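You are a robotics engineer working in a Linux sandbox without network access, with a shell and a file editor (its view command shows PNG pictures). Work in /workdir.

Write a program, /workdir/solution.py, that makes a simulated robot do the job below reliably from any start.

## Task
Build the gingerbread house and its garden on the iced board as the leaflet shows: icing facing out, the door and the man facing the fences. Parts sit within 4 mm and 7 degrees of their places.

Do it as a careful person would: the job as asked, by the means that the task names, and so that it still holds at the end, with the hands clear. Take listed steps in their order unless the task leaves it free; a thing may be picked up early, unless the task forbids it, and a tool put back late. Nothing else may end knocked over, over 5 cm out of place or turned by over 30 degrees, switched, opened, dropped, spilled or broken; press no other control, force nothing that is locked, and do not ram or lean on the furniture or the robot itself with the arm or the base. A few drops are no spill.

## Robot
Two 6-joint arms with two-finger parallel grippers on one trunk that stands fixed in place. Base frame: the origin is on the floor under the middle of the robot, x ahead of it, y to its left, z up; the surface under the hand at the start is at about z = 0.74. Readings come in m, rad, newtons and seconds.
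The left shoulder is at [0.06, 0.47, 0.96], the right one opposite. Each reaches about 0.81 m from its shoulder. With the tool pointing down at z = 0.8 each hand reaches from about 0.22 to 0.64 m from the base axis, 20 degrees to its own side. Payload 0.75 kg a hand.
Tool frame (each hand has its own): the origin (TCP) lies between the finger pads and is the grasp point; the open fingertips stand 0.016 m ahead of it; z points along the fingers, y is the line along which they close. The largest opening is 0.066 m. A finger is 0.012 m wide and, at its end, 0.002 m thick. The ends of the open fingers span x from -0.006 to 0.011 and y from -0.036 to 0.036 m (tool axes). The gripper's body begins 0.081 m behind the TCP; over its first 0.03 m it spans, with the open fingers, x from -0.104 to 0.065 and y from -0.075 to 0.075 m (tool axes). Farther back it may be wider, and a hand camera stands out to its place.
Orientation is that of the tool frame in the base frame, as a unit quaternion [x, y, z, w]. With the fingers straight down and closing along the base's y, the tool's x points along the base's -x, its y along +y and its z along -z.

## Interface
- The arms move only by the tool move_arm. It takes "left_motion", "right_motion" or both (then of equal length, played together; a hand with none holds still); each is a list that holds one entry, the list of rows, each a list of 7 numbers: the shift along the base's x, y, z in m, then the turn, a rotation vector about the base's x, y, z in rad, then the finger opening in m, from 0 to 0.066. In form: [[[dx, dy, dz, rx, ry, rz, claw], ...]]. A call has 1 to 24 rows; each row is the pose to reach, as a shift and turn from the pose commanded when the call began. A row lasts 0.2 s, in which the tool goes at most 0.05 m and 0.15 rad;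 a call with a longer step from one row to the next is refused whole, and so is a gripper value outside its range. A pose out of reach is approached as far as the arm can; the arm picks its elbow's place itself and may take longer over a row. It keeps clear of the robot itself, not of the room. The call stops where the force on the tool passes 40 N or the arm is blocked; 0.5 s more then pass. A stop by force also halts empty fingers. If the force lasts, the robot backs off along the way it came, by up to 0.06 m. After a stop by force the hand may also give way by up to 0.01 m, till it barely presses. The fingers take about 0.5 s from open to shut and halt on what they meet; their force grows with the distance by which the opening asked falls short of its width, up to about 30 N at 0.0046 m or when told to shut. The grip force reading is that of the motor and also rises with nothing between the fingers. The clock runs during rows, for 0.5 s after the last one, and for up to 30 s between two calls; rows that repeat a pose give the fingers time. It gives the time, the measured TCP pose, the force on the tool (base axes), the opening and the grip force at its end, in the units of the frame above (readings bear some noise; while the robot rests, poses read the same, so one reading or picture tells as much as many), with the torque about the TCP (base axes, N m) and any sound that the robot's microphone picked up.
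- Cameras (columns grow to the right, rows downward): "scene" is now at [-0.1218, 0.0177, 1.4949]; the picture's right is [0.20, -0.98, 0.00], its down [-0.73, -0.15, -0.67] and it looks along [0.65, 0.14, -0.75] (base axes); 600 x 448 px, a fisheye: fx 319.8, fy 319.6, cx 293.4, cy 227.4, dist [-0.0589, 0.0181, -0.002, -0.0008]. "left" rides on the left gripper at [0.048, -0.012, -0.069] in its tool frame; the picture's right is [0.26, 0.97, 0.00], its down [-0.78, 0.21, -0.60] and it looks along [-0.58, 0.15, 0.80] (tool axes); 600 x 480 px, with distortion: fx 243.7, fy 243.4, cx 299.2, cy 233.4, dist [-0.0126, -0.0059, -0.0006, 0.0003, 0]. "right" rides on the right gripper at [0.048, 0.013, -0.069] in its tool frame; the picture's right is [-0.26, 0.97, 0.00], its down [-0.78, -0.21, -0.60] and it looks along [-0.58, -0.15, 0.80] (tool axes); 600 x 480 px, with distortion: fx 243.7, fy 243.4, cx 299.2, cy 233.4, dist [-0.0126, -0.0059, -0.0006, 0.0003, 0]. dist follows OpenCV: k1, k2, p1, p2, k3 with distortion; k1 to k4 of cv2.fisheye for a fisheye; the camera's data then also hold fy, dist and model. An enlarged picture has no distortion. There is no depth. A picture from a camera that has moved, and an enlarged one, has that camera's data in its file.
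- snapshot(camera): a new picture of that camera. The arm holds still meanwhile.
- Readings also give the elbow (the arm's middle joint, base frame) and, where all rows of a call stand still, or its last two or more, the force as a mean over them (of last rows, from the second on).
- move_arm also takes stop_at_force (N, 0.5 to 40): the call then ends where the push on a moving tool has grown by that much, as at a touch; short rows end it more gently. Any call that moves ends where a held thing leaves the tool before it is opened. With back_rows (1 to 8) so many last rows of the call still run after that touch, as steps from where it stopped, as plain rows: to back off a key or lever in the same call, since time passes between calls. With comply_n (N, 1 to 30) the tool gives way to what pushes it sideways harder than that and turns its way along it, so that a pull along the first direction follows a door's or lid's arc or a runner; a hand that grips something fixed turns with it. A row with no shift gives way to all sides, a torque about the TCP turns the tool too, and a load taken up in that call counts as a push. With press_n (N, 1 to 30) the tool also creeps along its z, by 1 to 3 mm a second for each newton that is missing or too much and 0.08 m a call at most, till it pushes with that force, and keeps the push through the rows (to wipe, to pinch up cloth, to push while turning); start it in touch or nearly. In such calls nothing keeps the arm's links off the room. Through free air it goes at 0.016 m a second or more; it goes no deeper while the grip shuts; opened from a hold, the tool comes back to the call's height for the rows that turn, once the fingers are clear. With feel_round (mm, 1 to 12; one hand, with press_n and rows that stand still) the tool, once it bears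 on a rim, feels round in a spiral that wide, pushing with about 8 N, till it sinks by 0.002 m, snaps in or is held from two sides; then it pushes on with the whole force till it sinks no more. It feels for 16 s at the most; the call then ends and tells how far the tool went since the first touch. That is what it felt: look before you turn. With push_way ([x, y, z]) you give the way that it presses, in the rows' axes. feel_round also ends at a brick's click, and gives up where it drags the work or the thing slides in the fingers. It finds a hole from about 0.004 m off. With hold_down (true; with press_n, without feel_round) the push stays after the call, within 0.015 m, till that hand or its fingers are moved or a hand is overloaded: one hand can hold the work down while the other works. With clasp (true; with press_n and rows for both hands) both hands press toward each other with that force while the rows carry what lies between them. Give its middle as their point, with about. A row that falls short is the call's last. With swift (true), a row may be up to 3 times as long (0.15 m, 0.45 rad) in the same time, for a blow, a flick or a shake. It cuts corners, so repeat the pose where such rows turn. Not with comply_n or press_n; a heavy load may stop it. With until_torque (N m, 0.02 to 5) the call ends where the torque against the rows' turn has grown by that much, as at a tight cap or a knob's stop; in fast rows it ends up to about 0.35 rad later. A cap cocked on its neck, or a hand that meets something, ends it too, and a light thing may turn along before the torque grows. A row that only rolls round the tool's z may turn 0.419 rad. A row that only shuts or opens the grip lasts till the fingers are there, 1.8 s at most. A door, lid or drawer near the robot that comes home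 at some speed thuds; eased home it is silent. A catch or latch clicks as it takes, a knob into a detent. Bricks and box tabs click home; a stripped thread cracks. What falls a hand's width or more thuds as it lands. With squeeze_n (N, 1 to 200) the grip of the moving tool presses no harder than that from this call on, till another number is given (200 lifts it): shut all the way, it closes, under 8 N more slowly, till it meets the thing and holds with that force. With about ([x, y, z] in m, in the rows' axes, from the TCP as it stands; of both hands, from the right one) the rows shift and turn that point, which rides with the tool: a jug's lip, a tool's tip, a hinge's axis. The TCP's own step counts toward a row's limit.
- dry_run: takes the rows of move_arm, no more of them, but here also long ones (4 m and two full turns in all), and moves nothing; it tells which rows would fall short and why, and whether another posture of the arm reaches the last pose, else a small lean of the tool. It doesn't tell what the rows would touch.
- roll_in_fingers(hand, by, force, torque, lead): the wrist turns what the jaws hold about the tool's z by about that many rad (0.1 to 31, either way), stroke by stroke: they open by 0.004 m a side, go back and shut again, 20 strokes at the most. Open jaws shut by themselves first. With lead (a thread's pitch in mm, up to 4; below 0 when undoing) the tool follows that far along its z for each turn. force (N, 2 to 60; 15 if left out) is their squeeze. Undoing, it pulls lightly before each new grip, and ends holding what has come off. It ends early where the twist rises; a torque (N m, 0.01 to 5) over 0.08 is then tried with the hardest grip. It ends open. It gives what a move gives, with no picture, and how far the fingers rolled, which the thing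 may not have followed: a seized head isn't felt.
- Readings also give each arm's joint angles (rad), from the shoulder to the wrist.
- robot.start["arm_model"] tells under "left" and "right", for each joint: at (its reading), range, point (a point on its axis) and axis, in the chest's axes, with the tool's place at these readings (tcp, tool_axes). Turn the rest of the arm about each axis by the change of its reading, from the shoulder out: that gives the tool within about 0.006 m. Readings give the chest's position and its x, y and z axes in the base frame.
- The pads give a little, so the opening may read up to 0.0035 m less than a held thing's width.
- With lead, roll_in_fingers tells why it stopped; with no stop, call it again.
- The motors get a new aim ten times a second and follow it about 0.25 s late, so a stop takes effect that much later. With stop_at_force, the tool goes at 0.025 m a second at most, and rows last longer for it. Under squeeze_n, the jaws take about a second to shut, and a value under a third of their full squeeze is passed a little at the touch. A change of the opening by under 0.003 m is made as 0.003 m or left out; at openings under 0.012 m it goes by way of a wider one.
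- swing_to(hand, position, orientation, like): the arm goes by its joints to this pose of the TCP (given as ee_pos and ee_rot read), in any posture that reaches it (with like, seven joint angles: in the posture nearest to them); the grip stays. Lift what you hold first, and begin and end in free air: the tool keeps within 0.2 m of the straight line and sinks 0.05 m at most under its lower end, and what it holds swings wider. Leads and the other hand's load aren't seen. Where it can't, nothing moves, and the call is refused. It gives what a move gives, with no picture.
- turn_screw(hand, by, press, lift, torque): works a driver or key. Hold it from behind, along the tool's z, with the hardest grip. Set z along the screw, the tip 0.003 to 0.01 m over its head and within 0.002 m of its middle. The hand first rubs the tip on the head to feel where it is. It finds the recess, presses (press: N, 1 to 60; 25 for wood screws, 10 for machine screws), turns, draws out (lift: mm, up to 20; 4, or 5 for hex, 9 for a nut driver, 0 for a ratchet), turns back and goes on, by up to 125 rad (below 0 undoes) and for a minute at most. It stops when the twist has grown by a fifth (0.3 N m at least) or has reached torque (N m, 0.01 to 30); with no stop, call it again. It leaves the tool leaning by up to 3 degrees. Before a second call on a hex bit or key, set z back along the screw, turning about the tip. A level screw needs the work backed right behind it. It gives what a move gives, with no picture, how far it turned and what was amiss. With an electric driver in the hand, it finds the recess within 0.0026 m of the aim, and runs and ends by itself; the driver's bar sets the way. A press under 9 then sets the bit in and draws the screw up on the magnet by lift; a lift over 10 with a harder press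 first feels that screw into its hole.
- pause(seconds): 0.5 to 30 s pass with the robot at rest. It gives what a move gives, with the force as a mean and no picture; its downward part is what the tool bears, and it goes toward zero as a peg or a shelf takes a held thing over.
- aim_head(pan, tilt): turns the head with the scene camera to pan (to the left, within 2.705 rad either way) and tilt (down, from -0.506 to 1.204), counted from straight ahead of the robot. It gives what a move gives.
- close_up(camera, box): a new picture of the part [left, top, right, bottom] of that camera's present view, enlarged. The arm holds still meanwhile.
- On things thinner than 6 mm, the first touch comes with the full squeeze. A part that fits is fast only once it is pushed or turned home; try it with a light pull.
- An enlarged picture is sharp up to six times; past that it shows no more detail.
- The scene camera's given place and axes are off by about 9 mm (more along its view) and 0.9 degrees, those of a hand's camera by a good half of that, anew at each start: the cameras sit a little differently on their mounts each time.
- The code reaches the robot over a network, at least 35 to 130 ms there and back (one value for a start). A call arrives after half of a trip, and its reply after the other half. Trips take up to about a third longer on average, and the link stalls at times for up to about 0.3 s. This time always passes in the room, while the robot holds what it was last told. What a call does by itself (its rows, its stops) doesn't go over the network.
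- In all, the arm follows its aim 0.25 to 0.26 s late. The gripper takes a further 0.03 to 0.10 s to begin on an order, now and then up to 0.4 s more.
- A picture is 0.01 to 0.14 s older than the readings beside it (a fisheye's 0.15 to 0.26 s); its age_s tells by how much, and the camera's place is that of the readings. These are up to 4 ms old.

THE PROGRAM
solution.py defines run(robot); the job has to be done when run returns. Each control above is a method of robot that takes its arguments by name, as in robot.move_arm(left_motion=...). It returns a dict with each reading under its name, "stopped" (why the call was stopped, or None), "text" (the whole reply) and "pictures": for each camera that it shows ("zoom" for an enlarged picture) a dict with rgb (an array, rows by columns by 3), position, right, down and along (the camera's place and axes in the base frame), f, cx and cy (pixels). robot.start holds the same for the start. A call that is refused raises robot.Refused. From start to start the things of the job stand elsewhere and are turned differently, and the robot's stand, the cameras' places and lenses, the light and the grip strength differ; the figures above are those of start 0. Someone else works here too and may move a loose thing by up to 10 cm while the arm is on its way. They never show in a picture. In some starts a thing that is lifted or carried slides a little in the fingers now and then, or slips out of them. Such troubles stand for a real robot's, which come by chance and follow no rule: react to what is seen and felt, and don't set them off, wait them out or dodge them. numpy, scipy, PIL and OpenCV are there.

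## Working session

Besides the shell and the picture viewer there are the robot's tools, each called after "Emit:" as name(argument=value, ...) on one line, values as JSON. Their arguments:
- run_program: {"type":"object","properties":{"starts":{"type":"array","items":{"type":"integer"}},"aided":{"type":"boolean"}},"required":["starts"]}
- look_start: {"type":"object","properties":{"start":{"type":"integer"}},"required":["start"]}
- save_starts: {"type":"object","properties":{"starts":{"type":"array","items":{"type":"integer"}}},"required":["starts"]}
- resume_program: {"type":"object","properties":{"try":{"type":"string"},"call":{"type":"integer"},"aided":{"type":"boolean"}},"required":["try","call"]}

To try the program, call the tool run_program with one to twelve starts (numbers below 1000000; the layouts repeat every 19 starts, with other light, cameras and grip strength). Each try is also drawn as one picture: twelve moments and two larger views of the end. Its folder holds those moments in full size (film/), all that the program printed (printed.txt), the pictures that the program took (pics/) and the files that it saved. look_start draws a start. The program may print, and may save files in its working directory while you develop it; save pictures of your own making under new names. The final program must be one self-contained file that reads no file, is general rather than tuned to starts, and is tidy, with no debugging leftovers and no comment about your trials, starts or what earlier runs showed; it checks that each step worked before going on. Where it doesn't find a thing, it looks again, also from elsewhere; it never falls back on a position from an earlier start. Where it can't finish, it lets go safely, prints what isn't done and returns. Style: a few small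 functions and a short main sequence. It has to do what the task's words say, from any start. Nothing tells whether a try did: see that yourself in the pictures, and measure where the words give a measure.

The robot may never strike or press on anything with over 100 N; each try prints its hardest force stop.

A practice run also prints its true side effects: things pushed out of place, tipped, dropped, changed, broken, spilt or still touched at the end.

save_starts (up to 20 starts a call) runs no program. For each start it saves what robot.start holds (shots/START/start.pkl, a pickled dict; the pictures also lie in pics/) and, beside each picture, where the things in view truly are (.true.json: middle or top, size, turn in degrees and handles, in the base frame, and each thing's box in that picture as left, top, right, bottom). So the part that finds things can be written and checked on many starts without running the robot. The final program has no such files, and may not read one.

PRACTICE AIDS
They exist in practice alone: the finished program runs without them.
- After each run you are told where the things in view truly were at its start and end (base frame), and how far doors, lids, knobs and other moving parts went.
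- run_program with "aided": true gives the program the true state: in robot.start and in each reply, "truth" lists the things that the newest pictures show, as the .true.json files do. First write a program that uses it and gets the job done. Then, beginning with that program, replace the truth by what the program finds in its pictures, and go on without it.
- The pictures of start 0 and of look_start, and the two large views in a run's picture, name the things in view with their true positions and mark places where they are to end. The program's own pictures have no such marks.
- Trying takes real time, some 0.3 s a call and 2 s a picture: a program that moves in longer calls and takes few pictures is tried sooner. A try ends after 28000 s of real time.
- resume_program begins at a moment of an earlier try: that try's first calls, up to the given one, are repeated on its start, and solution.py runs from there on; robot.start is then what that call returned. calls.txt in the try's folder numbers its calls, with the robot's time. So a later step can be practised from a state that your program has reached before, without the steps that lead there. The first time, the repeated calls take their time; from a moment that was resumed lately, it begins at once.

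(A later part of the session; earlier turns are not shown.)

```bash
cd /workdir && cat src/g_skills.py
```

```text
# ---------------------------------------------------------------- getting to know the table and the arms

def take_view(world, arm, points, merit, but=None):
    """Brings a hand's camera to where it sees most of these points, from a direction of high merit. Tells whether it did."""
    spot = points.mean(0)
    views = np.vstack([viewpoints(world, arm, spot, distance, 0.06, (25, 42, 60, 78)) for distance in (0.23, 0.31, 0.42)])
    eyes = (arm.true_chain(views)[-1] @ arm.camera.local)[:, :3, 3]
    solids = world.obstacles(but, arms=[arm.other])
    shown = np.mean([render(solids, point, eyes - point)[0] > 1 for point in points], 0)
    worth = shown * merit(unit(eyes - spot)) - 0.5 * norm(eyes - spot) - 0.05 * strain(views)
    arm.claw = WIDE
    return (shown > 0.2).any() and attempt(travel, world, arm, views[worth.argmax()])


def peer_at(world, spot, earlier=(), but=None):
    """Brings the camera of an empty hand over a spot, seeing it otherwise than the earlier views; returns that camera, or None."""
    def merit(sights):
        return np.min([norm(np.cross(sights, unit(view.T[:3, 3] - spot))) for view in earlier] or [0], 0) + sights[:, 2]

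    for arm in sorted(world.arms, key=lambda arm: norm(arm.shoulder[:3, 3] - spot)):
        if arm.load is None:
            park(world, arm.other)
            if take_view(world, arm, spot + apply(SPINS[::4], [(0.02, 0, 0.005)])[:, 0], merit, but):
                return arm.camera


def wide_views(world, thing):
    """Views of the table: from the head, from above where a thing was, and from above the rest, what the head can't see first."""
    park(world, *world.arms)
    yield overview(world)
    spots = table_spots(world.table, 0.02, 0.02) + 0.01 * Z
    eye, was = world.scene.T[:3, 3], middle_of(thing)
    hidden = render(world.obstacles(), eye, spots - eye)[0] < 1
    free = render(world.obstacles(), 9 * Z, spots - 9 * Z)[0] > 1
    worth = free * (0.01 + hidden) + 99 * (norm(spots - was) < 0.05)
    while worth.max() > 0:
        near = cdist(spots, spots) < 0.14
        middle = (near @ worth).argmax()
        spot, worth = np.average(spots, 0, near[middle] * worth), worth * ~near[middle]
        if camera := peer_at(world, spot):
            yield world.picture(camera, spot[None], 0.25)


def locate(world, part, spot):
    """Finds how a part lies near a spot, from the head and from close by. Tells whether it is there."""
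    park(world, *world.arms)
    searches, camera, poses = [], world.scene, []
    while camera and len(searches) < 4:
        searches.append(Search(world.picture(camera, spot[None], 1.8 * part.kind.core.radius), [(part.kind.look, HERE)], 3))
        if len(searches) > 1:
            poses = likely_poses(searches, part.kind, spot)
            if not poses or sum(search.covers(poses[0][None])[0] > 0.07 for search in searches) > 1:
                break
            spot = apply(poses[0], part.kind.core.centre)
        camera = peer_at(world, spot, [search.view for search in searches])
    views = [search.view for search in searches]
    support, T = max([(0, None), *((support_for(views, part, T), T) for T in poses)], key=lambda item: item[0])
    if support > 0:
        put_loose(part, T)
        part.known = any([measure(world, view, part) for view in (views[-1], views[0])])
    return part.known


def rest_on_things(world, part):
    """Lifts a part that was found out of what it lies on. In or near a place, it goes with the board."""
    if any(place.kind is part.kind and offset(world, part, place) < 3 for place in itertools.chain(*STEPS)):
        lay(part, world.board, inv(world.board.T) @ part.T, 1)
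    else:
        poses = np.array([at(z=rise) @ part.T for rise in range(6)])
        part.local = poses[clearance(part.kind.core, poses, world.obstacles(part), MM).clip(max=0.5 * MM).argmax()]


def still_there(world, thing):
    """Checks from the head, else from close by, that a thing is about where it was. What is hidden counts as there."""
    if look(world, world.scene, thing)[0]:
        return True
    camera = peer_at(world, middle_of(thing), but=thing)
    if camera is None or look(world, camera, thing)[0] is not False:
        return True
    support = thing.parent
    return bool(support) and try_poses(world, world.picture(camera, corners(thing), 0.03), thing, [thing.local],
                                       lambda part, local: lay(part, support, local, 4))


def find(world, thing, views=None):
    """Looks for a thing where it was and below that, then all over the table, in so many wide views at the most."""
    park(world, *world.arms)
    fixed = thing.kind.steady or thing.parent in (world.board, *world.stands) and attempt(find, world, thing.parent)
    if thing.known and fixed and still_there(world, thing):
        return
    thing.known, was = False, middle_of(thing)
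    if not thing.kind.steady and was[2] > TABLE:
        fall = render(world.obstacles(), was, -Z[None])[0][0] - 10 * MM
        if locate(world, thing, was - max(fall, 0) * Z):
            return rest_on_things(world, thing)
    for view in itertools.islice(wide_views(world, thing), views):
        if thing.kind.steady:
            if seek(world, view, thing):
                return
        else:
            blobs = Search(view, [(thing.kind.look, HERE)], 2).blobs(world.table)
            if any(locate(world, thing, spot) for spot in itertools.islice(blobs, 3)):
                return rest_on_things(world, thing)
    if views is None:
        raise Trouble(f'can\'t find the {thing.kind.name}')


def calibrate(world, arm):
    """Finds how an arm's camera is mounted and how its joints read, from its fingers and the board."""
    arm.claw, tried, good = WIDE, [], 0
    while good < 4:
        views = viewpoints(world, arm, world.board.T[:3, 3], 0.27 if good else 0.35, 0.04 if good else 0.07)
        if len(tried) == 10 or not len(views):
            raise Trouble(f'the {arm.name} camera doesn\'t make out the board')
        novelty = norm(views[:, None] - tried).min(1) if tried else -np.arange(len(views))
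        tried.append(views[np.argmax(novelty if good or not tried else novelty > 0.7)])
        travel(world, arm, tried[-1])
        measure(world, world.picture(arm.camera, apply(arm.hand.T, fingers(WIDE).corners)), arm.hand)
        if look(world, arm.camera, world.board)[0]:
            good += 1
        else:
            find(world, world.board)
    park(world, arm)


def get_ready(world):
    """Seeks the steady things from the head, gets to know both arms, and then finds the loose parts that are in view."""
    park(world, *sorted(world.arms, key=lambda arm: -arm.side * arm.T[1, 3]))
    world.robot.aim_head(pan=0.0, tilt=0.87)
    world.scene.put(None, camera_pose(world.robot.snapshot(camera='scene')['pictures']['scene']), spread((8, 8, 12), 0.9))
    wide = overview(world)
    for tries, thing in itertools.product((3, 5), (world.leaflet, world.board, *world.stands)):
        if not thing.known:
            seek(world, wide, thing, tries)
    for thing in world.board, world.leaflet, *world.stands[:2]:
        if not thing.known:
            find(world, thing)
    for arm in world.arms:
        calibrate(world, arm)
    for part in world.loose:
        attempt(find, world, part, 1)


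# ---------------------------------------------------------------- handling a part

def sight(world, arm, part):
    """Measures a part and what bears it with a hand's camera, else with the head's. From afar a lollipop's stick
    can seem to lie in many ways, so the head can't overrule the hand about it."""
    for camera in arm.camera, world.scene:
        seen = look(world, camera, *filter(None, (part.parent, part)))
        if seen[-1] or seen[0] and part.parent in world.stands and part.kind is not CANDY:
            return
        if seen[-1] is False and part.kind in LOLLIES and part.parent is None:
            break
    raise Trouble(f'the {part.kind.name} isn\'t where it should be')


def holds(arm, width):
    return max(0.6, width - 4.5) < arm.gap < width + 3


def in_hand(arm, local, doubt=1):
    """Notes how the load lies in the hand. It can slide and turn between the pads."""
    pivot, play = inv(local) @ pads(arm.pinch), np.array((4, 6, 4) if arm.load.kind in LOLLIES else (1.2, 2, 1.2))
    arm.load.put(arm.hand, local, spread((doubt, 0.4, doubt), play * (1, doubt, 1), pivot), spread((3, 0.5, 3), 1.3 * play + (1, 3.4, 1), pivot))


def take(world, arm, part, G, pinch):
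    """Grips a part so that the hand lies at G on it. Tells whether it did, or found that this grip won't do."""
    arm.claw, planned = opening(pinch), part.T @ G
    arm.tried.append(planned)
    travel(world, arm, arm.solve(planned @ BACK))
    if abs(arm.gap - arm.claw) > 3:
        arm.grip(arm.claw)
    for back, within in (-25, (3, 2, 6, 3)), (0, (1.5, 1.2, 2.5, 2)):
        sight(world, arm, part)
        change = step_between(planned, part.T @ G)
        if norm(change[:3]) > 4 * MM or norm(change[3:]) > 5 * DEG:
            if not np.isfinite(grip_costs(world, part, way_out(world, part), arm, G[None], [arm.claw])[0, 0]):
                arm.glide(planned @ BACK, 12)
                return False
        arm.settle(part.T @ G @ at(z=back), part.T @ G, within)
    arm.grip(0, pinch.squeeze)
    if not holds(arm, pinch.width):
        raise Trouble(f'the fingers missed the {part.kind.name}')
    arm.load, arm.pinch = part, pinch._replace(skew=0)
    in_hand(arm, askew(pinch) @ inv(G))
    return True


def let_go(arm, push=None):
    """Opens the hand, gives the part a last push, and draws the hand back."""
    arm.grip(opening(arm.pinch))
    arm.load = None
    if push is not None:
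        arm.glide(pose(push) @ arm.hand.T, 3, True)
    arm.glide(arm.hand.T @ at(z=-20), 6)
    arm.glide(arm.hand.T @ at(z=-40), 14)


def check_load(world, arm, *more, around=()):
    """Measures these things and how the load lies in the hand, with both cameras. Tells of each whether it was seen.
    The hand's own camera sees too little of a gable to overrule the head about it."""
    if not holds(arm, arm.pinch.width):
        raise Trouble(f'the {arm.load.kind.name} has left the hand')
    afar, near = (look(world, camera, *more, arm.load, around=around) for camera in (world.scene, arm.camera))
    near[-1] = near[-1] and not (afar[-1] is False and arm.load.kind in GABLES)
    return np.array([afar, near], bool).any(0)


def examine(world, arm):
    """Shows the load to the head's camera to find how it lies in the hand, however far it has turned."""
    part, local, pivot = arm.load, arm.load.local, pads(arm.pinch)
    spot = np.array([0.36, 0.14 * arm.side, 1.0])
    facing = pose(spot, axes(X, (world.scene.T[:3, 3] - spot) * (1 if local[1, 1] < 0 else -1))) @ turn(0, -40 * DEG)
    q = arm.solve(np.array([facing @ turn(0, a) @ turn(2, b) @ turn(1, np.arange(0, 360, 20) * DEG)
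                            for a in np.array([0, 25, -25]) * DEG for b in np.array([0, 30, -30]) * DEG]).reshape(-1, 4, 4))
    q = q[strain(q) < 2]
    q = q[room_of(arm, q, arm.gap, world.obstacles(part), 0.04, part) > 0.03]
    for goal in q[np.argsort(strain(q) + 0.3 * np.abs(q - arm.q) @ LEVERS)][:9:4]:
        travel(world, arm, goal)
        if check_load(world, arm)[0]:
            return
        turned = pivot @ turn(1, np.arange(-90, 91, 15) * DEG) @ inv(pivot) @ local
        if try_poses(world, world.picture(world.scene, corners(part), 0.06), part, turned, lambda _, T: in_hand(arm, T, 6)):
            return
        in_hand(arm, local)


def pick_up(world, arm, part, G, pinch):
    park(world, arm.other)
    if take(world, arm, part, G, pinch):
        for T in way_out(world, part)[1:]:
            arm.glide(T @ inv(part.local), 6, True)
        check_load(world, arm)


def shove(world, arm, part, G, stroke, T):
    """Pushes a loose part with the half-open fingers, from the hand's pose G on it, and seeks it near T."""
    park(world, arm.other)
    arm.claw = FORK
    arm.tried.append(part.T @ G)
    travel(world, arm, arm.solve(part.T @ G @ BACK))
    for back in -25, 0:
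        sight(world, arm, part)
        arm.settle(part.T @ G @ at(z=back), HERE, (3, 3, 1.5, 3))
    start, part.local, part.known = arm.hand.T, T, False
    for end in stroke @ start, blend(start, stroke @ start, 0.9) @ BACK:
        arm.glide(end, 5, True)
    find(world, part)


def hand_over(world, giver, part, q, G, pinch):
    travel(world, giver, q)
    if not check_load(world, giver)[0]:
        examine(world, giver)
        travel(world, giver, q)
    if take(world, giver.other, part, G, pinch):
        let_go(giver)
        park(world, giver)
        check_load(world, giver.other)


def witness(world, arm, T):
    """Brings the idle hand's camera to watch the load, when that is at T: from the working hand's side, but a roof
    from across its ridge, along which it has the least play. Returns the cameras gained."""
    def merit(sights):
        if arm.load.kind is ROOF:
            return 1.1 - np.abs(sights @ T[:3, 1]).clip(0.2)
        return 0.3 + np.abs(sights @ arm.hand.T[:3, 1]).clip(max=0.7)

    points = apply(T, arm.load.kind.core.points[::len(arm.load.kind.core.points) // 12])
    return [arm.other.camera] if take_view(world, arm.other, points, merit, arm.load) else []


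def insert(world, arm, place, S):
    """Brings the load from the start of a place's way to its end. A foot is worked into its slot with a little sway,
    since it sticks on the chamfer. Where that fails, it goes back the way it came."""
    def hand(T):
        return footing(world, place) @ T @ S @ inv(part.local)

    def measure_all():
        around = [apply(frame, part.kind.core.corners)]
        if not any([look(world, camera, world.board, *bearers(world, place), part, around=around)[-1] for camera in cameras]):
            raise Trouble(f'the {part.kind.name} has shifted in the hand')

    def push(share, pace, sway):
        """Pushes on to this share of the way from its end; returns how many mm the part is still from the end."""
        arm.glide(hand(blend(end, entry, share)), pace, True, sway * MM * frame[:3, :2].T)
        measure_all()
        error = twist_of(inv(frame) @ part.T @ inv(footing(world, place) @ end @ S) @ frame)
        if norm(error[:2]) > 4 * MM or norm(error[3:]) > 4.5 * DEG or not holds(arm, arm.pinch.width):
            raise Trouble(f'the {part.kind.name} goes askew')
        return error[2] / MM

    part, (end, entry) = arm.load, place.way[:2]
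    frame = footing(world, place) @ pose(end[:3, 3], axes(entry[:3, 3] - end[:3, 3], Y))
    slotted = on_foot(part.kind, end)
    cameras = [*witness(world, arm, footing(world, place) @ entry @ S), world.scene, arm.camera]
    try:
        for k in range(len(place.way) - 2, 0, -1):
            if k in (1, len(place.way) - 2):
                arm.settle(hand(place.way[k]), frame, (3, 3, 5, 3))
                measure_all()
                arm.settle(hand(place.way[k]), frame, (1.3, 0.5 if part.kind is ROOF else 1.3, 3, 1.5), 4)
            else:
                arm.glide(hand(place.way[k]), 3, True)
        if not (any(push(0.3, 0.7 if slotted else 3, 1.3 * slotted) < 8 for _ in range(3)) and push(-0.1, 3, 0) < 4.5):
            raise Trouble(f'the {part.kind.name} doesn\'t go in')
    except Trouble:
        for T in place.way[k:]:
            arm.glide(hand(T), 5, True)
        in_hand(arm, part.local, 2)
        raise


def put_down(world, arm, part, place, S):
    """Brings a part into a place, and lets go."""
    def hover():
        travel(world, arm, arm.solve(footing(world, place) @ place.way[-1] @ S @ inv(part.local)))
        around = [apply(world.board.T @ place.local, part.kind.core.corners)]
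        return check_load(world, arm, world.board, *bearers(world, place), around=around)

    park(world, arm.other)
    seen = hover()
    if not seen[0]:
        find(world, world.board)
    if not seen[-1]:
        examine(world, arm)
    if not np.isfinite(held_costs(world, arm, [place])[0, np.abs(part.kind.turns - S).sum((1, 2)).argmin()]):
        return
    if not (seen[0] and seen[-1]):
        hover()
    arm.tried.append(footing(world, place) @ place.way[0] @ S @ inv(part.local))
    insert(world, arm, place, S)
    seat = footing(world, place) @ place.local
    tips = apply(inv(seat) @ arm.hand.T, TIP * MM * Z)[1] + np.sign(place.lean[1, 2]) * (opening(arm.pinch) - arm.pinch.width) / 2 * MM
    lay(part, world.board, inv(world.board.T) @ seat @ S, 0.7)
    let_go(arm, None if place.lean is HERE else -tips * seat[:3, 1])
    sight(world, arm, part)


# ---------------------------------------------------------------- choosing what to do next

def misfit(world, part, place):
    """How far a part is from a place, where 1 is the most that will do."""
    if not part.known or part.kind is not place.kind or world.holder(part):
        return np.inf
    return offset(world, part, place)


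def offset(world, part, place):
    seat = world.board.T @ place.local
    return max(norm(apply(seat, part.kind.core.centre) - middle_of(part)) / (3.3 * MM), angle_between(part.kind, seat, part.T) / (6 * DEG))


def way_out(world, part):
    """The poses through which a part is lifted from where it lies."""
    for place in itertools.chain(*STEPS):
        if place.kind is part.kind and offset(world, part, place) < 3:
            return world.board.T @ place.way @ inv(world.board.T @ place.local) @ part.T
    return straight(part.kind, part.T, 14).way


def held_costs(world, arm, places):
    """What it costs to put the load down as it is held, at each of these places (rows) in each of its turns."""
    grip = inv(arm.load.local)[None], [opening(arm.pinch)]
    return np.array([grip_costs(world, arm.load, way_in(world, place), arm, *grip)[:, 0] + place.cost for place in places])


def plan_pick(world, part, value):
    """A gable or wall that no hand reaches squarely is gripped askew."""
    grips, least, step = grips_of(part.kind), np.inf, None
    for skew, (k, arm) in itertools.product((0, 5, -5, 13, -13) if part.kind in (*GABLES, SIDE) else (0,), enumerate(world.arms)):
        if (costs := value[k] + 0.6 * abs(skew)).min() < least:
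            pinches = [pinch._replace(skew=skew) for pinch in grips.pinches]
            poses = grips.poses @ np.array([*map(askew, pinches)])
            costs = costs + grip_costs(world, part, way_out(world, part), arm, poses, np.array([*map(opening, pinches)]))
            if skew:
                costs[:, ~fits(part.kind, poses, opening(pinches[0]))] = np.inf
            if costs.min() < least:
                least, (turned, grip) = costs.min(), np.unravel_index(costs.argmin(), costs.shape)
                step = pick_up, arm, part, part.kind.turns[turned] @ poses[grip], pinches[grip]
    return step


def plan_shove(world, part):
    """A part that no grip gets hold of is pushed toward free ground and easy reach. A push past its middle turns it."""
    points, middle, obstacles = apply(part.T, part.kind.core.points), middle_of(part), world.obstacles(part)
    size, grips = part.kind.core.radius, np.vstack(part.kind.turns[:2, None] @ grips_of(part.kind).poses)
    slants = np.array([HERE, *(S @ turn(0, angle * DEG) @ inv(S) for S in SPINS[::2] for angle in (18, 35))])
    least, step = np.inf, None
    for (ahead, aside, _), share in itertools.product(SPINS[::2, :3, :3].swapaxes(1, 2), (0, 0.4, -0.4, 0.65, -0.65)):
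        rim = points[np.abs((points - middle) @ aside - share * size) < FORK / 2 * MM]
        touch = rim[(rim @ ahead + 0.3 * rim[:, 2]).argmin()] if len(rim) else middle
        spin = np.cross(touch - middle, ahead)[2] * Z / (0.3 * size ** 2 + norm(touch - middle) ** 2)
        poses = np.array([pose(touch + length * ahead, rot(spin * length)) @ pose(-touch) @ part.T for length in (0, 0.02, 0.04, 0.06)])
        room = clearance(part.kind.core, at(z=6) @ poses, obstacles[1:], 0.04)
        if room.min() < min(room[0], 0) or inland(world.table, apply(poses[-1], part.kind.core.centre)) < 0.07:
            continue
        wrists = poses[-1] @ grips @ inv(WRIST)
        reach = min((norm(wrists[:, :3, 3] - arm.shoulder[:3, 3]).clip(0.5) + 0.5 * wrists[:, 2, 2]).min() for arm in world.arms)
        tip = touch - 16 * MM * ahead + (max(1.5 * MM, TABLE + 2.5 * MM - touch[2])) * Z
        hands = np.vstack([pose(tip) @ slants @ pose(R=axes(-Z, s * aside)) @ at(-finger_middle(TIP), 0, -TIP) for s in (1, -1)])
        hands = hands[fits(part.kind, inv(part.T) @ hands, FORK)]
        way = np.array([*(pose(length * ahead) @ hands for length in (0, 0.025, 0.05, 0.075)), pose(0.07 * ahead) @ hands @ BACK])
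        for arm in world.arms if len(hands) else ():
            costs = stance_costs(arm, way, np.full(len(hands), FORK), obstacles) + 200 * (reach - room[-1])
            if costs.min() < least:
                least, step = costs.min(), (shove, arm, part, inv(part.T) @ hands[costs.argmin()], pose(0.075 * ahead), poses[-1])
    return step


def plan_put(world, arm, places, limit):
    costs = held_costs(world, arm, places)
    where, turned = np.unravel_index(costs.argmin(), costs.shape)
    return (put_down, arm, arm.load, places[where], arm.load.kind.turns[turned]) if costs.min() < limit else None


def plan_carry(world, arm, places, value):
    part, grips, limit = arm.load, grips_of(arm.load.kind), held_costs(world, arm, places).min()
    handed = value[world.arms.index(arm.other)] + swap_costs(part.kind, part.kind.turns @ inv(part.local), grips.poses).min(0)
    for grip in np.argsort(handed)[:25]:
        if handed[grip] < limit and (found := meeting(world, part, arm, grip)):
            return hand_over, arm, part, *found, grips.pinches[grip]
    return plan_put(world, arm, places, np.inf)


def plan(world, part, place):
    """The next step (a function and its arguments) that brings a part nearer to its place, or None."""
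    arm, goals, stops = world.holder(part), list(leanings(place)), []
    if arm and (step := plan_put(world, arm, goals, 2 * HAND_OVER)):
        return step
    for more in free_places(world, part):
        value, stops = costs_to_go(world, part, goals, stops + more)
        if step := plan_carry(world, arm, goals + stops, value) if arm else plan_pick(world, part, value):
            return step
    return None if part.parent else plan_shove(world, part)


def attempt(job, world, *arguments):
    """Does a job; tells whether it went without trouble."""
    try:
        job(world, *arguments)
        return True
    except (Trouble, world.robot.Refused) as error:
        print(error)
        return False


def note_losses(world):
    """Tells whether a load has left a hand."""
    emptied = [arm for arm in world.arms if arm.load and not holds(arm, arm.pinch.width)]
    for arm in emptied:
        put_loose(arm.load, arm.load.T)
        arm.load.known, arm.load = False, None
    return bool(emptied)


def recover(world, part):
    """Draws the empty hands back, and looks for the part if no hand holds it. If it fell, it may have hit others."""
    fell = note_losses(world)
    for arm in world.arms:
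        if arm.load is None and np.abs(arm.q - arm.home).max() > 0.1:
            arm.grip(max(arm.claw, min(WIDE, arm.gap + 12), 20))
            park(world, arm)
    if not world.holder(part):
        find(world, part)
    if fell:
        inspect(world)


def fill(world, place):
    """Brings a part that isn't in a place of its own to this one. A part that no grip gets there is left for later."""
    def spare(part):
        return part.kind is place.kind and all(misfit(world, part, other) > 1 for other in itertools.chain(*STEPS))

    part = min(filter(spare, world.things), key=lambda part: norm(part.T[:3, 3] - (world.board.T @ place.local)[:3, 3]))
    sure, stuck = part in world.present() and part.parent is not world.board, 0
    for arm in world.arms:
        arm.tried.clear()
    for _ in range(20):
        if not sure and not attempt(recover, world, part):
            stuck += 1
        elif misfit(world, part, place) <= 1:
            return
        elif step := plan(world, part, place):
            sure = attempt(step[0], world, *step[1:])
        else:
            print(f'no grip gets the {part.kind.name} to its place')
            sure, stuck = False, stuck + 1
        if stuck > 1:
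            return clear_hands(world)
    raise Trouble(f'the {part.kind.name} doesn\'t get to its place')


def open_places(world, steps, limit=1):
    return [place for place in itertools.chain(*steps) if all(misfit(world, part, place) > limit for part in world.things)]


def inspect(world):
    """Checks from the head that all parts on the board are still as they were put."""
    find(world, world.board)
    for part in world.carried_by(world.board):
        if look(world, world.scene, part)[0] is False:
            attempt(find, world, part)


def clear_hands(world):
    """Lays down what a hand still holds, and draws both back."""
    for arm, _ in itertools.product(world.arms, range(3)):
        note_losses(world)
        if arm.load and (step := plan_put(world, arm, list(itertools.chain(*free_places(world, arm.load))), np.inf)):
            attempt(put_down, world, *step[1:])
    park(world, *world.arms)


def build(world):
    """Takes the leaflet's steps in their order; each begins when those before it are seen to be done."""
    get_ready(world)
    for done in range(1, len(STEPS) + 1):
        for _ in range(3):
            for place in open_places(world, STEPS[:done]):
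                fill(world, place)
            inspect(world)
            if not open_places(world, STEPS[:done]):
                break
        if open_places(world, STEPS[:done], 2):
            raise Trouble(f'step {done} of the leaflet can\'t be finished')


def run(robot):
    world = World(robot)
    attempt(build, world)
    attempt(clear_hands, world)
    missing = [place.kind.name for place in open_places(world, STEPS)]
    print('Not done: ' + ', '.join(missing) if missing else 'All parts are in their places.')
```

```bash
cd /workdir && cat src/d_arm.py src/e_world.py
```

```text
# ---------------------------------------------------------------- what the robot believes

class Belief:
    """A Kalman filter over the errors of all frames."""

    def __init__(self):
        self.frames, self.P = [], np.zeros((0, 0))

    def between(self, camera, thing):
        """How the errors twist a thing as the camera sees it, and that twist's covariance."""
        H = adjoint(inv(thing.T)) @ (thing.jacobian() - camera.jacobian())
        return H, H @ self.P @ H.T

    def update(self, H, information, pull, final):
        gain = self.P @ H.T @ inv(np.eye(6) + information @ H @ self.P @ H.T)
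        for frame in self.frames:
            frame.correct(gain[frame.index] @ pull)
        if final:
            self.P = self.P - gain @ information @ H @ self.P
            self.P = (self.P + self.P.T) / 2


class Frame:
    """A pose that is estimated in its parent's frame. doubt is the covariance of its error, a twist in its own
    axes; slack is that of what may happen to it unseen, and leeway what the pictures since the last move leave of that."""

    def __init__(self, belief, parent=None, local=HERE, doubt=0, kind=None):
        self.belief, self.kind, self.index = belief, kind, slice(len(belief.P), len(belief.P) + 6)
        belief.frames.append(self)
        belief.P = np.pad(belief.P, (0, 6))
        self.put(parent, local, doubt)
        self.known = kind is None

    def put(self, parent, local, doubt, slack=np.zeros((6, 6))):
        self.parent, self.local, self.slack, self.leeway, self.known = parent, local, slack, slack, True
        self.belief.P[self.index] = self.belief.P[:, self.index] = 0
        self.belief.P[self.index, self.index] = doubt

    @property
    def T(self):
        return self.parent.T @ self.local if self.parent else self.local

    def twists(self):
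        return adjoint(self.T)

    def jacobian(self):
        J = self.parent.jacobian() if self.parent else np.zeros((6, len(self.belief.P)))
        J[:, self.index] = self.twists()
        return J

    def correct(self, change):
        self.local = self.local @ nudge(change)

    def fade(self, keep, doubt):
        """Forgets a part of the error that was found, which is new each time."""
        P = self.belief.P
        P[self.index] *= keep
        P[:, self.index] *= keep
        P[self.index, self.index] += (1 - keep ** 2) * doubt
        self.local = nudge(keep * twist_of(self.local))


# ---------------------------------------------------------------- the arms

AXES = 2, 1, 1, 2, 1, 2
LINKS = at(), at(), at(60, 0, 300), at(z=300), at(), at()
WRIST = at(z=199.7)
MASSES = ((0.79, 1, at(20, 0, 200)), (0.32, 2, at(z=105)), (0.41, 2, at(z=250)), (0.115, 4, at(z=47)), (0.75, 5, at(-12, 0, 100)))
LOWER, UPPER = np.array([-3, -1.7, 0.5, -2.6, 0.25, -2.95]), np.array([3, 1.2, 2.8, 2.6, 2.1, 2.95])
LEVERS = np.array([0.7, 0.7, 0.5, 0.25, 0.25, 0.15])  # about how far each joint moves the hand, a radian
PLAY = np.array([0.13, 0.24, 0.15, 0.08, 0.13, 0.12]) * DEG  # how far friction lets an unloaded joint trail its aim
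DROOP = np.array([0, 0.146, 0.126, 0.65, 0.32, 0.66]) * DEG  # how far each joint yields, a newton metre
WOBBLE = spread(0.8, 0.45, at(z=-150))  # the part of the hand's error that changes with the posture
WIDE, FORK = 66, 24  # the fingers' openings for looking and for pushing


def camera_pose(picture):
    return pose(picture['position'], axes(picture['along'], picture['down']))


def strain(q):
    """How near joint angles are to their limits; infinite beyond them."""
    room = np.minimum(q - LOWER, UPPER - q)
    return np.where((room > 0).all(-1), 2 * (np.clip(1 - room / 0.5, 0, 1) ** 2).sum(-1), np.inf)


class Arm(Frame):
    """The tool's frame as the joint angles q give it; its errors are those of the joints' readings."""

    def __init__(self, robot, belief, name, side):
        base = Frame(belief, None, HERE, spread(3, (0.3, 0.3, 0.4), at(450, 0, 800)))
        super().__init__(belief, base, HERE, np.diag(np.array([1.5, 0.7, 0.7, 3, 2, 4]) * DEG) ** 2)
        self.robot, self.name, self.side, self.offsets, self.way = robot, name, side, np.zeros(6), np.zeros(6)
        self.shoulder, self.signs = at(60, 470 * side, 960), np.array([-side, 1, 1, -side, 1, -side])
        self.note(robot.start)
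        self.hand = Frame(belief, self, HERE, WOBBLE)
        self.camera = Frame(belief, self.hand, inv(self.local) @ camera_pose(robot.start['pictures'][name]), spread((3.5, 3.5, 5.5), 0.5))
        self.camera.name, self.camera.gains = name, [np.ones(3)]
        self.palm, self.lens = palm(side)
        self.aim, self.claw = self.rest(self.q)[0], min(self.gap, WIDE)
        self.other, self.load, self.pinch, self.tried = None, None, None, []
        self.home = self.angles(pose((0.22, 0.62 * side, 1.08), axes(-Z, Y)))

    def chain(self, q):
        """The frames of the six joints and of the tool."""
        frames = [self.shoulder]
        for k in range(6):
            frames.append(frames[-1] @ LINKS[k] @ turn(AXES[k], self.signs[k] * q[..., k]))
        return frames[1:] + [frames[-1] @ WRIST]

    def angles(self, T):
        """The joint angles that put the tool at T; not numbers where it is out of reach."""
        x, y, z = np.moveaxis((inv(self.shoulder) @ T @ inv(WRIST))[..., :3, 3], -1, 0)
        upper, fore, kink = np.hypot(0.06, 0.3), 0.3, np.arctan2(0.06, 0.3)
        cosine = (x * x + y * y + z * z - upper ** 2 - fore ** 2) / (2 * upper * fore)
        bend, heading = np.arccos(np.where(np.abs(cosine) <= 1, cosine, np.nan)), np.arctan2(y, x)
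        lean = np.arctan2(np.hypot(x, y), z) - np.arctan2(fore * np.sin(bend), upper + fore * np.cos(bend))
        M = turn(1, -lean - bend) @ turn(2, -heading) @ T
        return self.signs * np.stack([heading, lean - kink, bend + kink, np.arctan2(M[..., 1, 2], M[..., 0, 2]),
                                      np.arccos(M[..., 2, 2].clip(-1, 1)), np.arctan2(M[..., 2, 1], -M[..., 2, 0])], -1)

    def solve(self, T):
        """The readings of the joints with which the hand is truly at T."""
        return self.angles(inv(self.parent.T) @ T @ inv(self.hand.local)) - self.offsets

    def true_chain(self, q):
        return [self.parent.T @ T for T in self.chain(q + self.offsets)]

    def pivots(self, frames):
        """A point on each joint's axis, and that axis."""
        return np.array([T[:3, 3] for T in frames[:6]]), np.array([s * T[:3, k] for T, k, s in zip(frames, AXES, self.signs)])

    def twists(self):
        points, ways = self.pivots(self.true_chain(self.q))
        return np.vstack([np.cross(points, ways).T, ways.T])

    def correct(self, change):
        self.offsets = self.offsets + change
        self.local = self.chain(self.q + self.offsets)[-1]

    def rest(self, q):
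        """The aim with which their weight alone would leave the joints at q, and how far friction lets them trail it."""
        frames = self.chain(q)
        points, ways = self.pivots(frames)
        droop = DROOP * sum((np.cross((frames[k] @ centre)[:3, 3] - points, -9.81 * mass * Z) * ways).sum(1) * (np.arange(6) <= k)
                            for mass, k, centre in MASSES)
        return q - droop, PLAY + 0.5 * np.abs(droop)

    def bodies(self, q, gap):
        """The arm's solids with their poses at these joint angles; the fingers come first."""
        frames = self.true_chain(q)
        hand = frames[6] @ self.hand.local
        return [(fingers(round(gap)), hand), (self.lens, hand), (self.palm, hand), (FOREARM, frames[2]), (UPPER_ARM, frames[1])]

    def note(self, reply):
        read = pose(reply[self.name + '_ee_pos'], Rotation.from_quat(reply[self.name + '_ee_rot']).as_matrix())
        joints = np.delete(reply[self.name + '_joint angles'], 2)
        q = self.angles(read)
        self.q, self.gap = q if np.abs(q - joints).max() < 0.05 else joints, reply[self.name + '_finger_gap'] / MM
        self.correct(0)

    def play(self, aims, touching, **options):
        """Sends rows that aim at these joint angles. In free air, where the joints stop tells what they truly aim at."""
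        before, start = self.q, self.chain(self.aim)[-1]
        rows = [[*map(float, step_between(start, T)), float(self.claw * MM)] for T in self.chain(aims)[-1]]
        reply = self.robot.move_arm(**{self.name + '_motion': [rows]}, **options)
        self.note(reply)
        self.other.note(reply)
        (free, play), moved, self.aim = self.rest(self.q), self.q - before, aims[-1]
        for frame in self.belief.frames:
            frame.leeway = frame.slack
        self.hand.fade(np.exp(-(np.abs(moved) @ LEVERS / 0.4) ** 2), WOBBLE)
        if reply['stopped'] or 'out of reach' in reply['text']:
            self.aim = free
            raise Trouble(f'the {self.name} arm stopped: {reply["stopped"] or "out of reach"}')
        if not touching:
            seen = np.where(np.abs(moved) > 1 * DEG, free + play * np.sign(self.way), np.clip(self.aim, free - play, free + play))
            self.aim = self.aim + 0.3 * np.clip(seen - self.aim, -0.7 * DEG, 0.7 * DEG)

    def drive(self, path, pause, touching=False):
        """Goes through these joint angles, one a row, aiming past them by what friction and weight take away.
        The first rows only take up the joints' play."""
        steps, aims = np.diff([self.q, *path], axis=0), []
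        for q, step in zip([self.q] * pause + list(path), [steps[0]] * pause + list(steps)):
            free, play = self.rest(q)
            self.way = np.where(np.abs(step) * LEVERS * len(path) > 0.25 * MM, np.sign(step), self.way)
            aims.append(free + play * self.way)
        for chunk in np.array_split(aims, (len(aims) + 23) // 24):
            self.play(chunk, touching or len(aims) > 24)

    def sweep(self, goal):
        """Moves by the joints, slowing down toward the end."""
        path = np.linspace(self.q, goal, 200)
        tool = self.chain(path)[-1]
        rows = np.cumsum([max(norm(s[:3]) / 0.034, norm(s[3:]) / 0.11) for s in map(step_between, tool, tool[1:])])
        n = int(rows[-1] + 0.8) + 1
        shares = np.cumsum([*[1] * (n - 1), 0.3])
        self.drive(path[1:][np.searchsorted(rows, shares / shares[-1] * rows[-1]).clip(max=198)], 1)

    def glide(self, T, pace, touching=False, sway=np.zeros((2, 3))):
        """Moves the hand in a straight line, by `pace` mm a row. On its way it circles on the two half-axes of `sway`."""
        start = self.hand.T
        step = step_between(start, T)
        n = int(max(norm(step[:3]), 0.2 * norm(step[3:])) / (pace * MM)) + 1
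        path = self.solve(np.array([pose(min(1, k / 2, (n - k) / 2) * np.array([np.cos(k), np.sin(k)]) @ sway) @ blend(start, T, k / n)
                                    for k in range(1, n + 1)]))
        if not np.abs(np.diff([self.q, *path], axis=0)).max() < 0.5 or path[:, 2].min() < 0.4:
            raise Trouble(f'the {self.name} arm can\'t reach')
        self.drive(path, 2, touching)

    def settle(self, T, frame, within, tries=3):
        """Glides to T through free air, and corrects till the hand misses it by no more than `within`:
        mm along the axes of the frame, and degrees."""
        def miss():
            error = twist_of(inv(frame) @ self.hand.T @ inv(T) @ frame)
            return np.abs(np.r_[error[:3] / MM, norm(error[3:]) / DEG] / within).max()

        for _ in range(tries):
            if miss() > 1:
                self.glide(T, 6)
        if miss() > 3:
            raise Trouble(f'something holds the {self.name} hand back')

    def grip(self, gap, squeeze=5):
        self.claw = gap
        self.play(self.aim[None], True, squeeze_n=squeeze)


# ---------------------------------------------------------------- looking and finding

GROUND = Solid([(box(100, 1300, -1100, 1100, 700, TABLE / MM - 1), CLOTH)])
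WINDOW_SIZE = spread(5, 6)  # how far off a pose may be that was found by its colours


class World:
    def __init__(self, robot):
        self.robot, self.belief, self.table = robot, Belief(), GROUND
        self.arms = Arm(robot, self.belief, 'left', 1), Arm(robot, self.belief, 'right', -1)
        self.arms[1].other, self.arms[0].other = self.arms
        self.scene = Frame(self.belief)
        self.scene.name, self.scene.gains, self.lenses = 'scene', [np.ones(3)], robot.start['pictures']
        self.things = []
        self.board, self.leaflet = self.add(BOARD), self.add(LEAFLET)
        self.stands = [self.add(kind) for kind in STANDS]
        for stand in self.stands:
            for kind, local in STANDS[stand.kind]:
                lay(self.add(kind), stand, local, 0.4)
        self.loose = [self.add(kind) for kind in LOOSE]

    def add(self, kind):
        self.things.append(Frame(self.belief, kind=kind))
        return self.things[-1]

    def present(self):
        """The things whose places are known."""
        return [thing for thing in self.things if thing.known and (thing.parent is None or thing.parent.known)]

    def carried_by(self, thing):
        return [other for other in self.things if other.parent is thing and other.known]

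    def holder(self, part):
        return next((arm for arm in self.arms if arm.load is part), None)

    def obstacles(self, *but, arms=()):
        things = [(thing.kind.core, thing.T) for thing in self.present() if thing not in but]
        return [(GROUND, HERE), (TRUNK, HERE), *things, *(body for arm in arms for body in arm.bodies(arm.q, arm.gap))]

    def stage(self, view):
        """Tells a view where its camera and all things are believed to be."""
        view.T, view.solids = view.camera.T, {thing: (thing.kind.look, thing.T) for thing in self.present()}
        view.solids.update(table=(self.table, HERE), trunk=(TRUNK, HERE))
        for arm, q, gap in view.postures:
            bodies = arm.bodies(q, gap)
            view.solids.update({(arm, k): body for k, body in enumerate(bodies[:1] if view.camera is arm.camera else bodies)})
            view.solids[arm.hand] = fingers(round(gap), 1), bodies[0][1]

    def picture(self, camera, points, margin=0.0):
        """A view that is enlarged on these points and `margin` metres around them."""
        lens = self.lenses[camera.name]
        size, p = np.array(lens['rgb'].shape[1::-1]), apply(inv(camera.T), points)
        angle = np.arctan2(norm(p[:, :2]), p[:, 2]).clip(max=1.25)
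        radius = angle * (1 + lens['dist'][0] * angle ** 2) if lens.get('model') == 'fisheye' else np.tan(angle)
        pixels = unit(p[:, :2]) * radius[:, None] * lens['f'] + (lens['cx'], lens['cy'])
        rim = 6 + margin * lens['f'] / norm(p).mean()
        low, high = (pixels.min(0) - rim).clip(0, size), (pixels.max(0) + rim).clip(0, size)
        half = ((high - low) / 2).clip(max(45, (high - low).max() / 4, 0.11 * lens['f'] / norm(p).mean()), size / 2)
        middle = ((low + high) / 2).clip(half, size - half)
        reply = self.robot.close_up(camera=camera.name, box=[int(v) for v in (*(middle - half), *(middle + half))])
        view = View(reply['pictures']['zoom'], camera, self.arms)
        self.stage(view)
        view.balance()
        return view


def corners(*things):
    return np.vstack([apply(thing.T, thing.kind.core.corners) for thing in things])


def middle_of(thing):
    return apply(thing.T, thing.kind.core.centre)


def on_foot(kind, local):
    return kind not in (ROOF, CANDY) and local[2, 2] > 0.9


def upright(thing, T):
    """The frame at the middle of a thing at T that has the base's axes, as seen from the thing."""
    return pose(thing.kind.core.corners.mean(0), T[:3, :3].T)


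def lay(part, support, local, doubt):
    """Notes that a part now rests on a support. One that stands in a slot can hardly shift, but can come to lean."""
    middle = upright(part, support.T @ local)
    leaning = spread(0.7, 0.8, middle) + spread((0, 0, 0.8), (5, 5 if part.kind.round else 2.5, 0))
    part.put(support, local, spread(doubt, 1.5 * doubt, middle), leaning if on_foot(part.kind, local) else spread(2.5, 3.2, middle))


def evidence(doubt, information, pull):
    """How well a prior of this covariance explains a measurement, as a logarithm."""
    mix = np.eye(6) + information @ doubt
    return (pull @ doubt @ np.linalg.solve(mix, pull) - np.linalg.slogdet(mix)[1]) / 2


def search_room(world, view, thing, window=None, leeway=1):
    """The covariance of the twist over which a thing is sought in a view."""
    prior = world.belief.between(view.camera, thing)[1] + leeway * thing.leeway + spread(0.3, 0.2)
    return prior if window is None else inv(inv(prior) + inv(window))


def soften(view, thing, match):
    """The information and the pull of a match, less what the model's own faults and missed marks take from them."""
    centre = view.solids[thing][0].centre
    sight = apply(inv(thing.T), view.T[:3, 3]) - centre
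    bias = spread((0.05, 0.05, 0.15 * norm(sight) / max(match.size, 1) / MM), 0.1, pose(centre, axes(sight, (0.3, 0.9, 0.1))))
    if thing.kind and thing.kind.round:
        bias += spread(0, (0, 0, 1000))
    keep = min(1, match.share / 0.75) ** 4 * inv(np.eye(6) + match.information @ bias)
    return keep @ match.information, keep @ match.pull


def measure(world, view, thing, window=None):
    """Matches a thing to a view and learns from it. Tells whether it is there, or None if it can't show.
    It counts as moved only where enough of it shows and that matches clearly better."""
    def moved(match):
        news = soften(view, thing, match)
        return evidence(doubt + thing.leeway, *news) > evidence(doubt, *news) + 2

    for last in False, True:
        world.stage(view)
        H, doubt = world.belief.between(view.camera, thing)
        match = fit(view, thing, thing.T, search_room(world, view, thing, window))
        if moved(match):
            match = max(match, fit(view, thing, thing.T, search_room(world, view, thing, window, 0)),
                        key=lambda rival: rival.share - (0.04 if rival.count >= 60 else 1) * moved(rival))
        if match.count < 30 or match.share < 0.5:
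            return None if match.count < 60 else False
        if moved(match):
            world.belief.P[thing.index, thing.index] += thing.leeway
        centre = view.solids[thing][0].centre
        last = last or (norm(apply(nudge(match.twist), centre) - centre) < 3 * MM and norm(match.twist[3:]) < 2 * DEG)
        information, pull = soften(view, thing, match)
        world.belief.update(H, information, pull, last)
        if last:
            thing.leeway = 0.05 * thing.slack + np.linalg.solve(np.eye(6) + thing.leeway @ information, thing.leeway)
            return True


def look(world, camera, *things, around=()):
    """Takes a picture of the last of these things and measures them all. Tells of each whether it is there."""
    doubt = world.belief.between(camera, things[-1])[1]
    margin = 12 * MM + 2 * np.sqrt(np.trace(doubt[:3, :3]))
    view = world.picture(camera, np.vstack([corners(things[-1]), *around]), margin)
    return [measure(world, view, thing) for thing in things]


def try_poses(world, view, thing, poses, put):
    """Puts a thing at the one of these poses that matches the view best; tells whether it is there."""
    def share(T):
        put(thing, T)
        world.stage(view)
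        return fit(view, thing, thing.T, search_room(world, view, thing, WINDOW_SIZE)).share

    put(thing, max(poses, key=share) if len(poses) > 1 else poses[0])
    return bool(measure(world, view, thing, WINDOW_SIZE))


def put_loose(thing, T):
    doubt = ((80, 80, 0.3), (0.1, 0.1, 20)) if thing.kind.steady else (6, 8)
    thing.put(None, T, spread(*doubt, upright(thing, T)), spread((3, 3, 0), (0, 0, 3), upright(thing, T)))


def seek(world, wide, thing, tries=3):
    """Seeks a steady thing, with what it carries, in a wide view and in close-ups of the likeliest spots."""
    group = [(thing.kind.look, HERE), *((part.kind.look, part.local) for part in world.carried_by(thing))]
    thing.known = False
    world.stage(wide)
    search = Search(wide, group, 2)
    for spot in itertools.islice(search.spots(world.table), tries):
        view = world.picture(wide.camera, spot[None], 1.5 * search.radius)
        poses = Search(view, group, 3).poses(spot)
        thing.known = bool(poses) and try_poses(world, view, thing, poses, put_loose)
        if thing.known:
            return True
    return False


def support_for(views, part, T):
    """How much of its edges' length speaks for a part's being at T."""
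    for view in views:
        view.solids[part] = part.kind.look, T
    matches = [fit(view, part, T, spread(4, 6, upright(part, T))) for view in views]
    return sum((match.share - 0.6) * match.length for match in matches)


def overview(world):
    """A view of the whole table from the head; the table's outline is taken from it."""
    view = world.picture(world.scene, np.array([(0.22, y, TABLE) for y in (-0.72, 0, 0.72)] + [(0.85, 0, 1.1)]))
    pixels = view.grid(2)
    ground, seen = view.ground(pixels), view.read(pixels, 1.5) * view.gain
    middle = seen[(np.abs(ground[..., :2] - (0.55, 0)) < (0.25, 0.55)).all(-1)]
    blueness = np.log((middle[:, 2] + 20) / (middle[:, 0] + 20))
    view.gain = np.median(middle[blueness > np.quantile(blueness, 0.6)], 0) / CLOTH
    world.scene.gains = [view.gain] * 9
    cloth = (alike(seen / view.gain, CLOTH) > 0.6) & (tint(seen / view.gain)[2] > 250)
    _, labels, sizes, _ = cv2.connectedComponentsWithStats(cv2.erode(cloth.astype(np.uint8), np.ones((3, 3))))
    top = ground[np.isin(labels, np.flatnonzero(sizes[:, 4] > 0.1 * sizes[1:, 4].max())[1:]), :2] / MM
    top[top[:, 0] < 245, 0] = 185  # the trunk hides the strip next to it
    outline = cv2.approxPolyDP(cv2.convexHull(top.astype(np.float32)), 8, True)[:, 0]
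    world.table = Solid([([(x, y, TABLE / MM - z) for x, y in outline for z in (0, 25)], CLOTH)])
    return view
```

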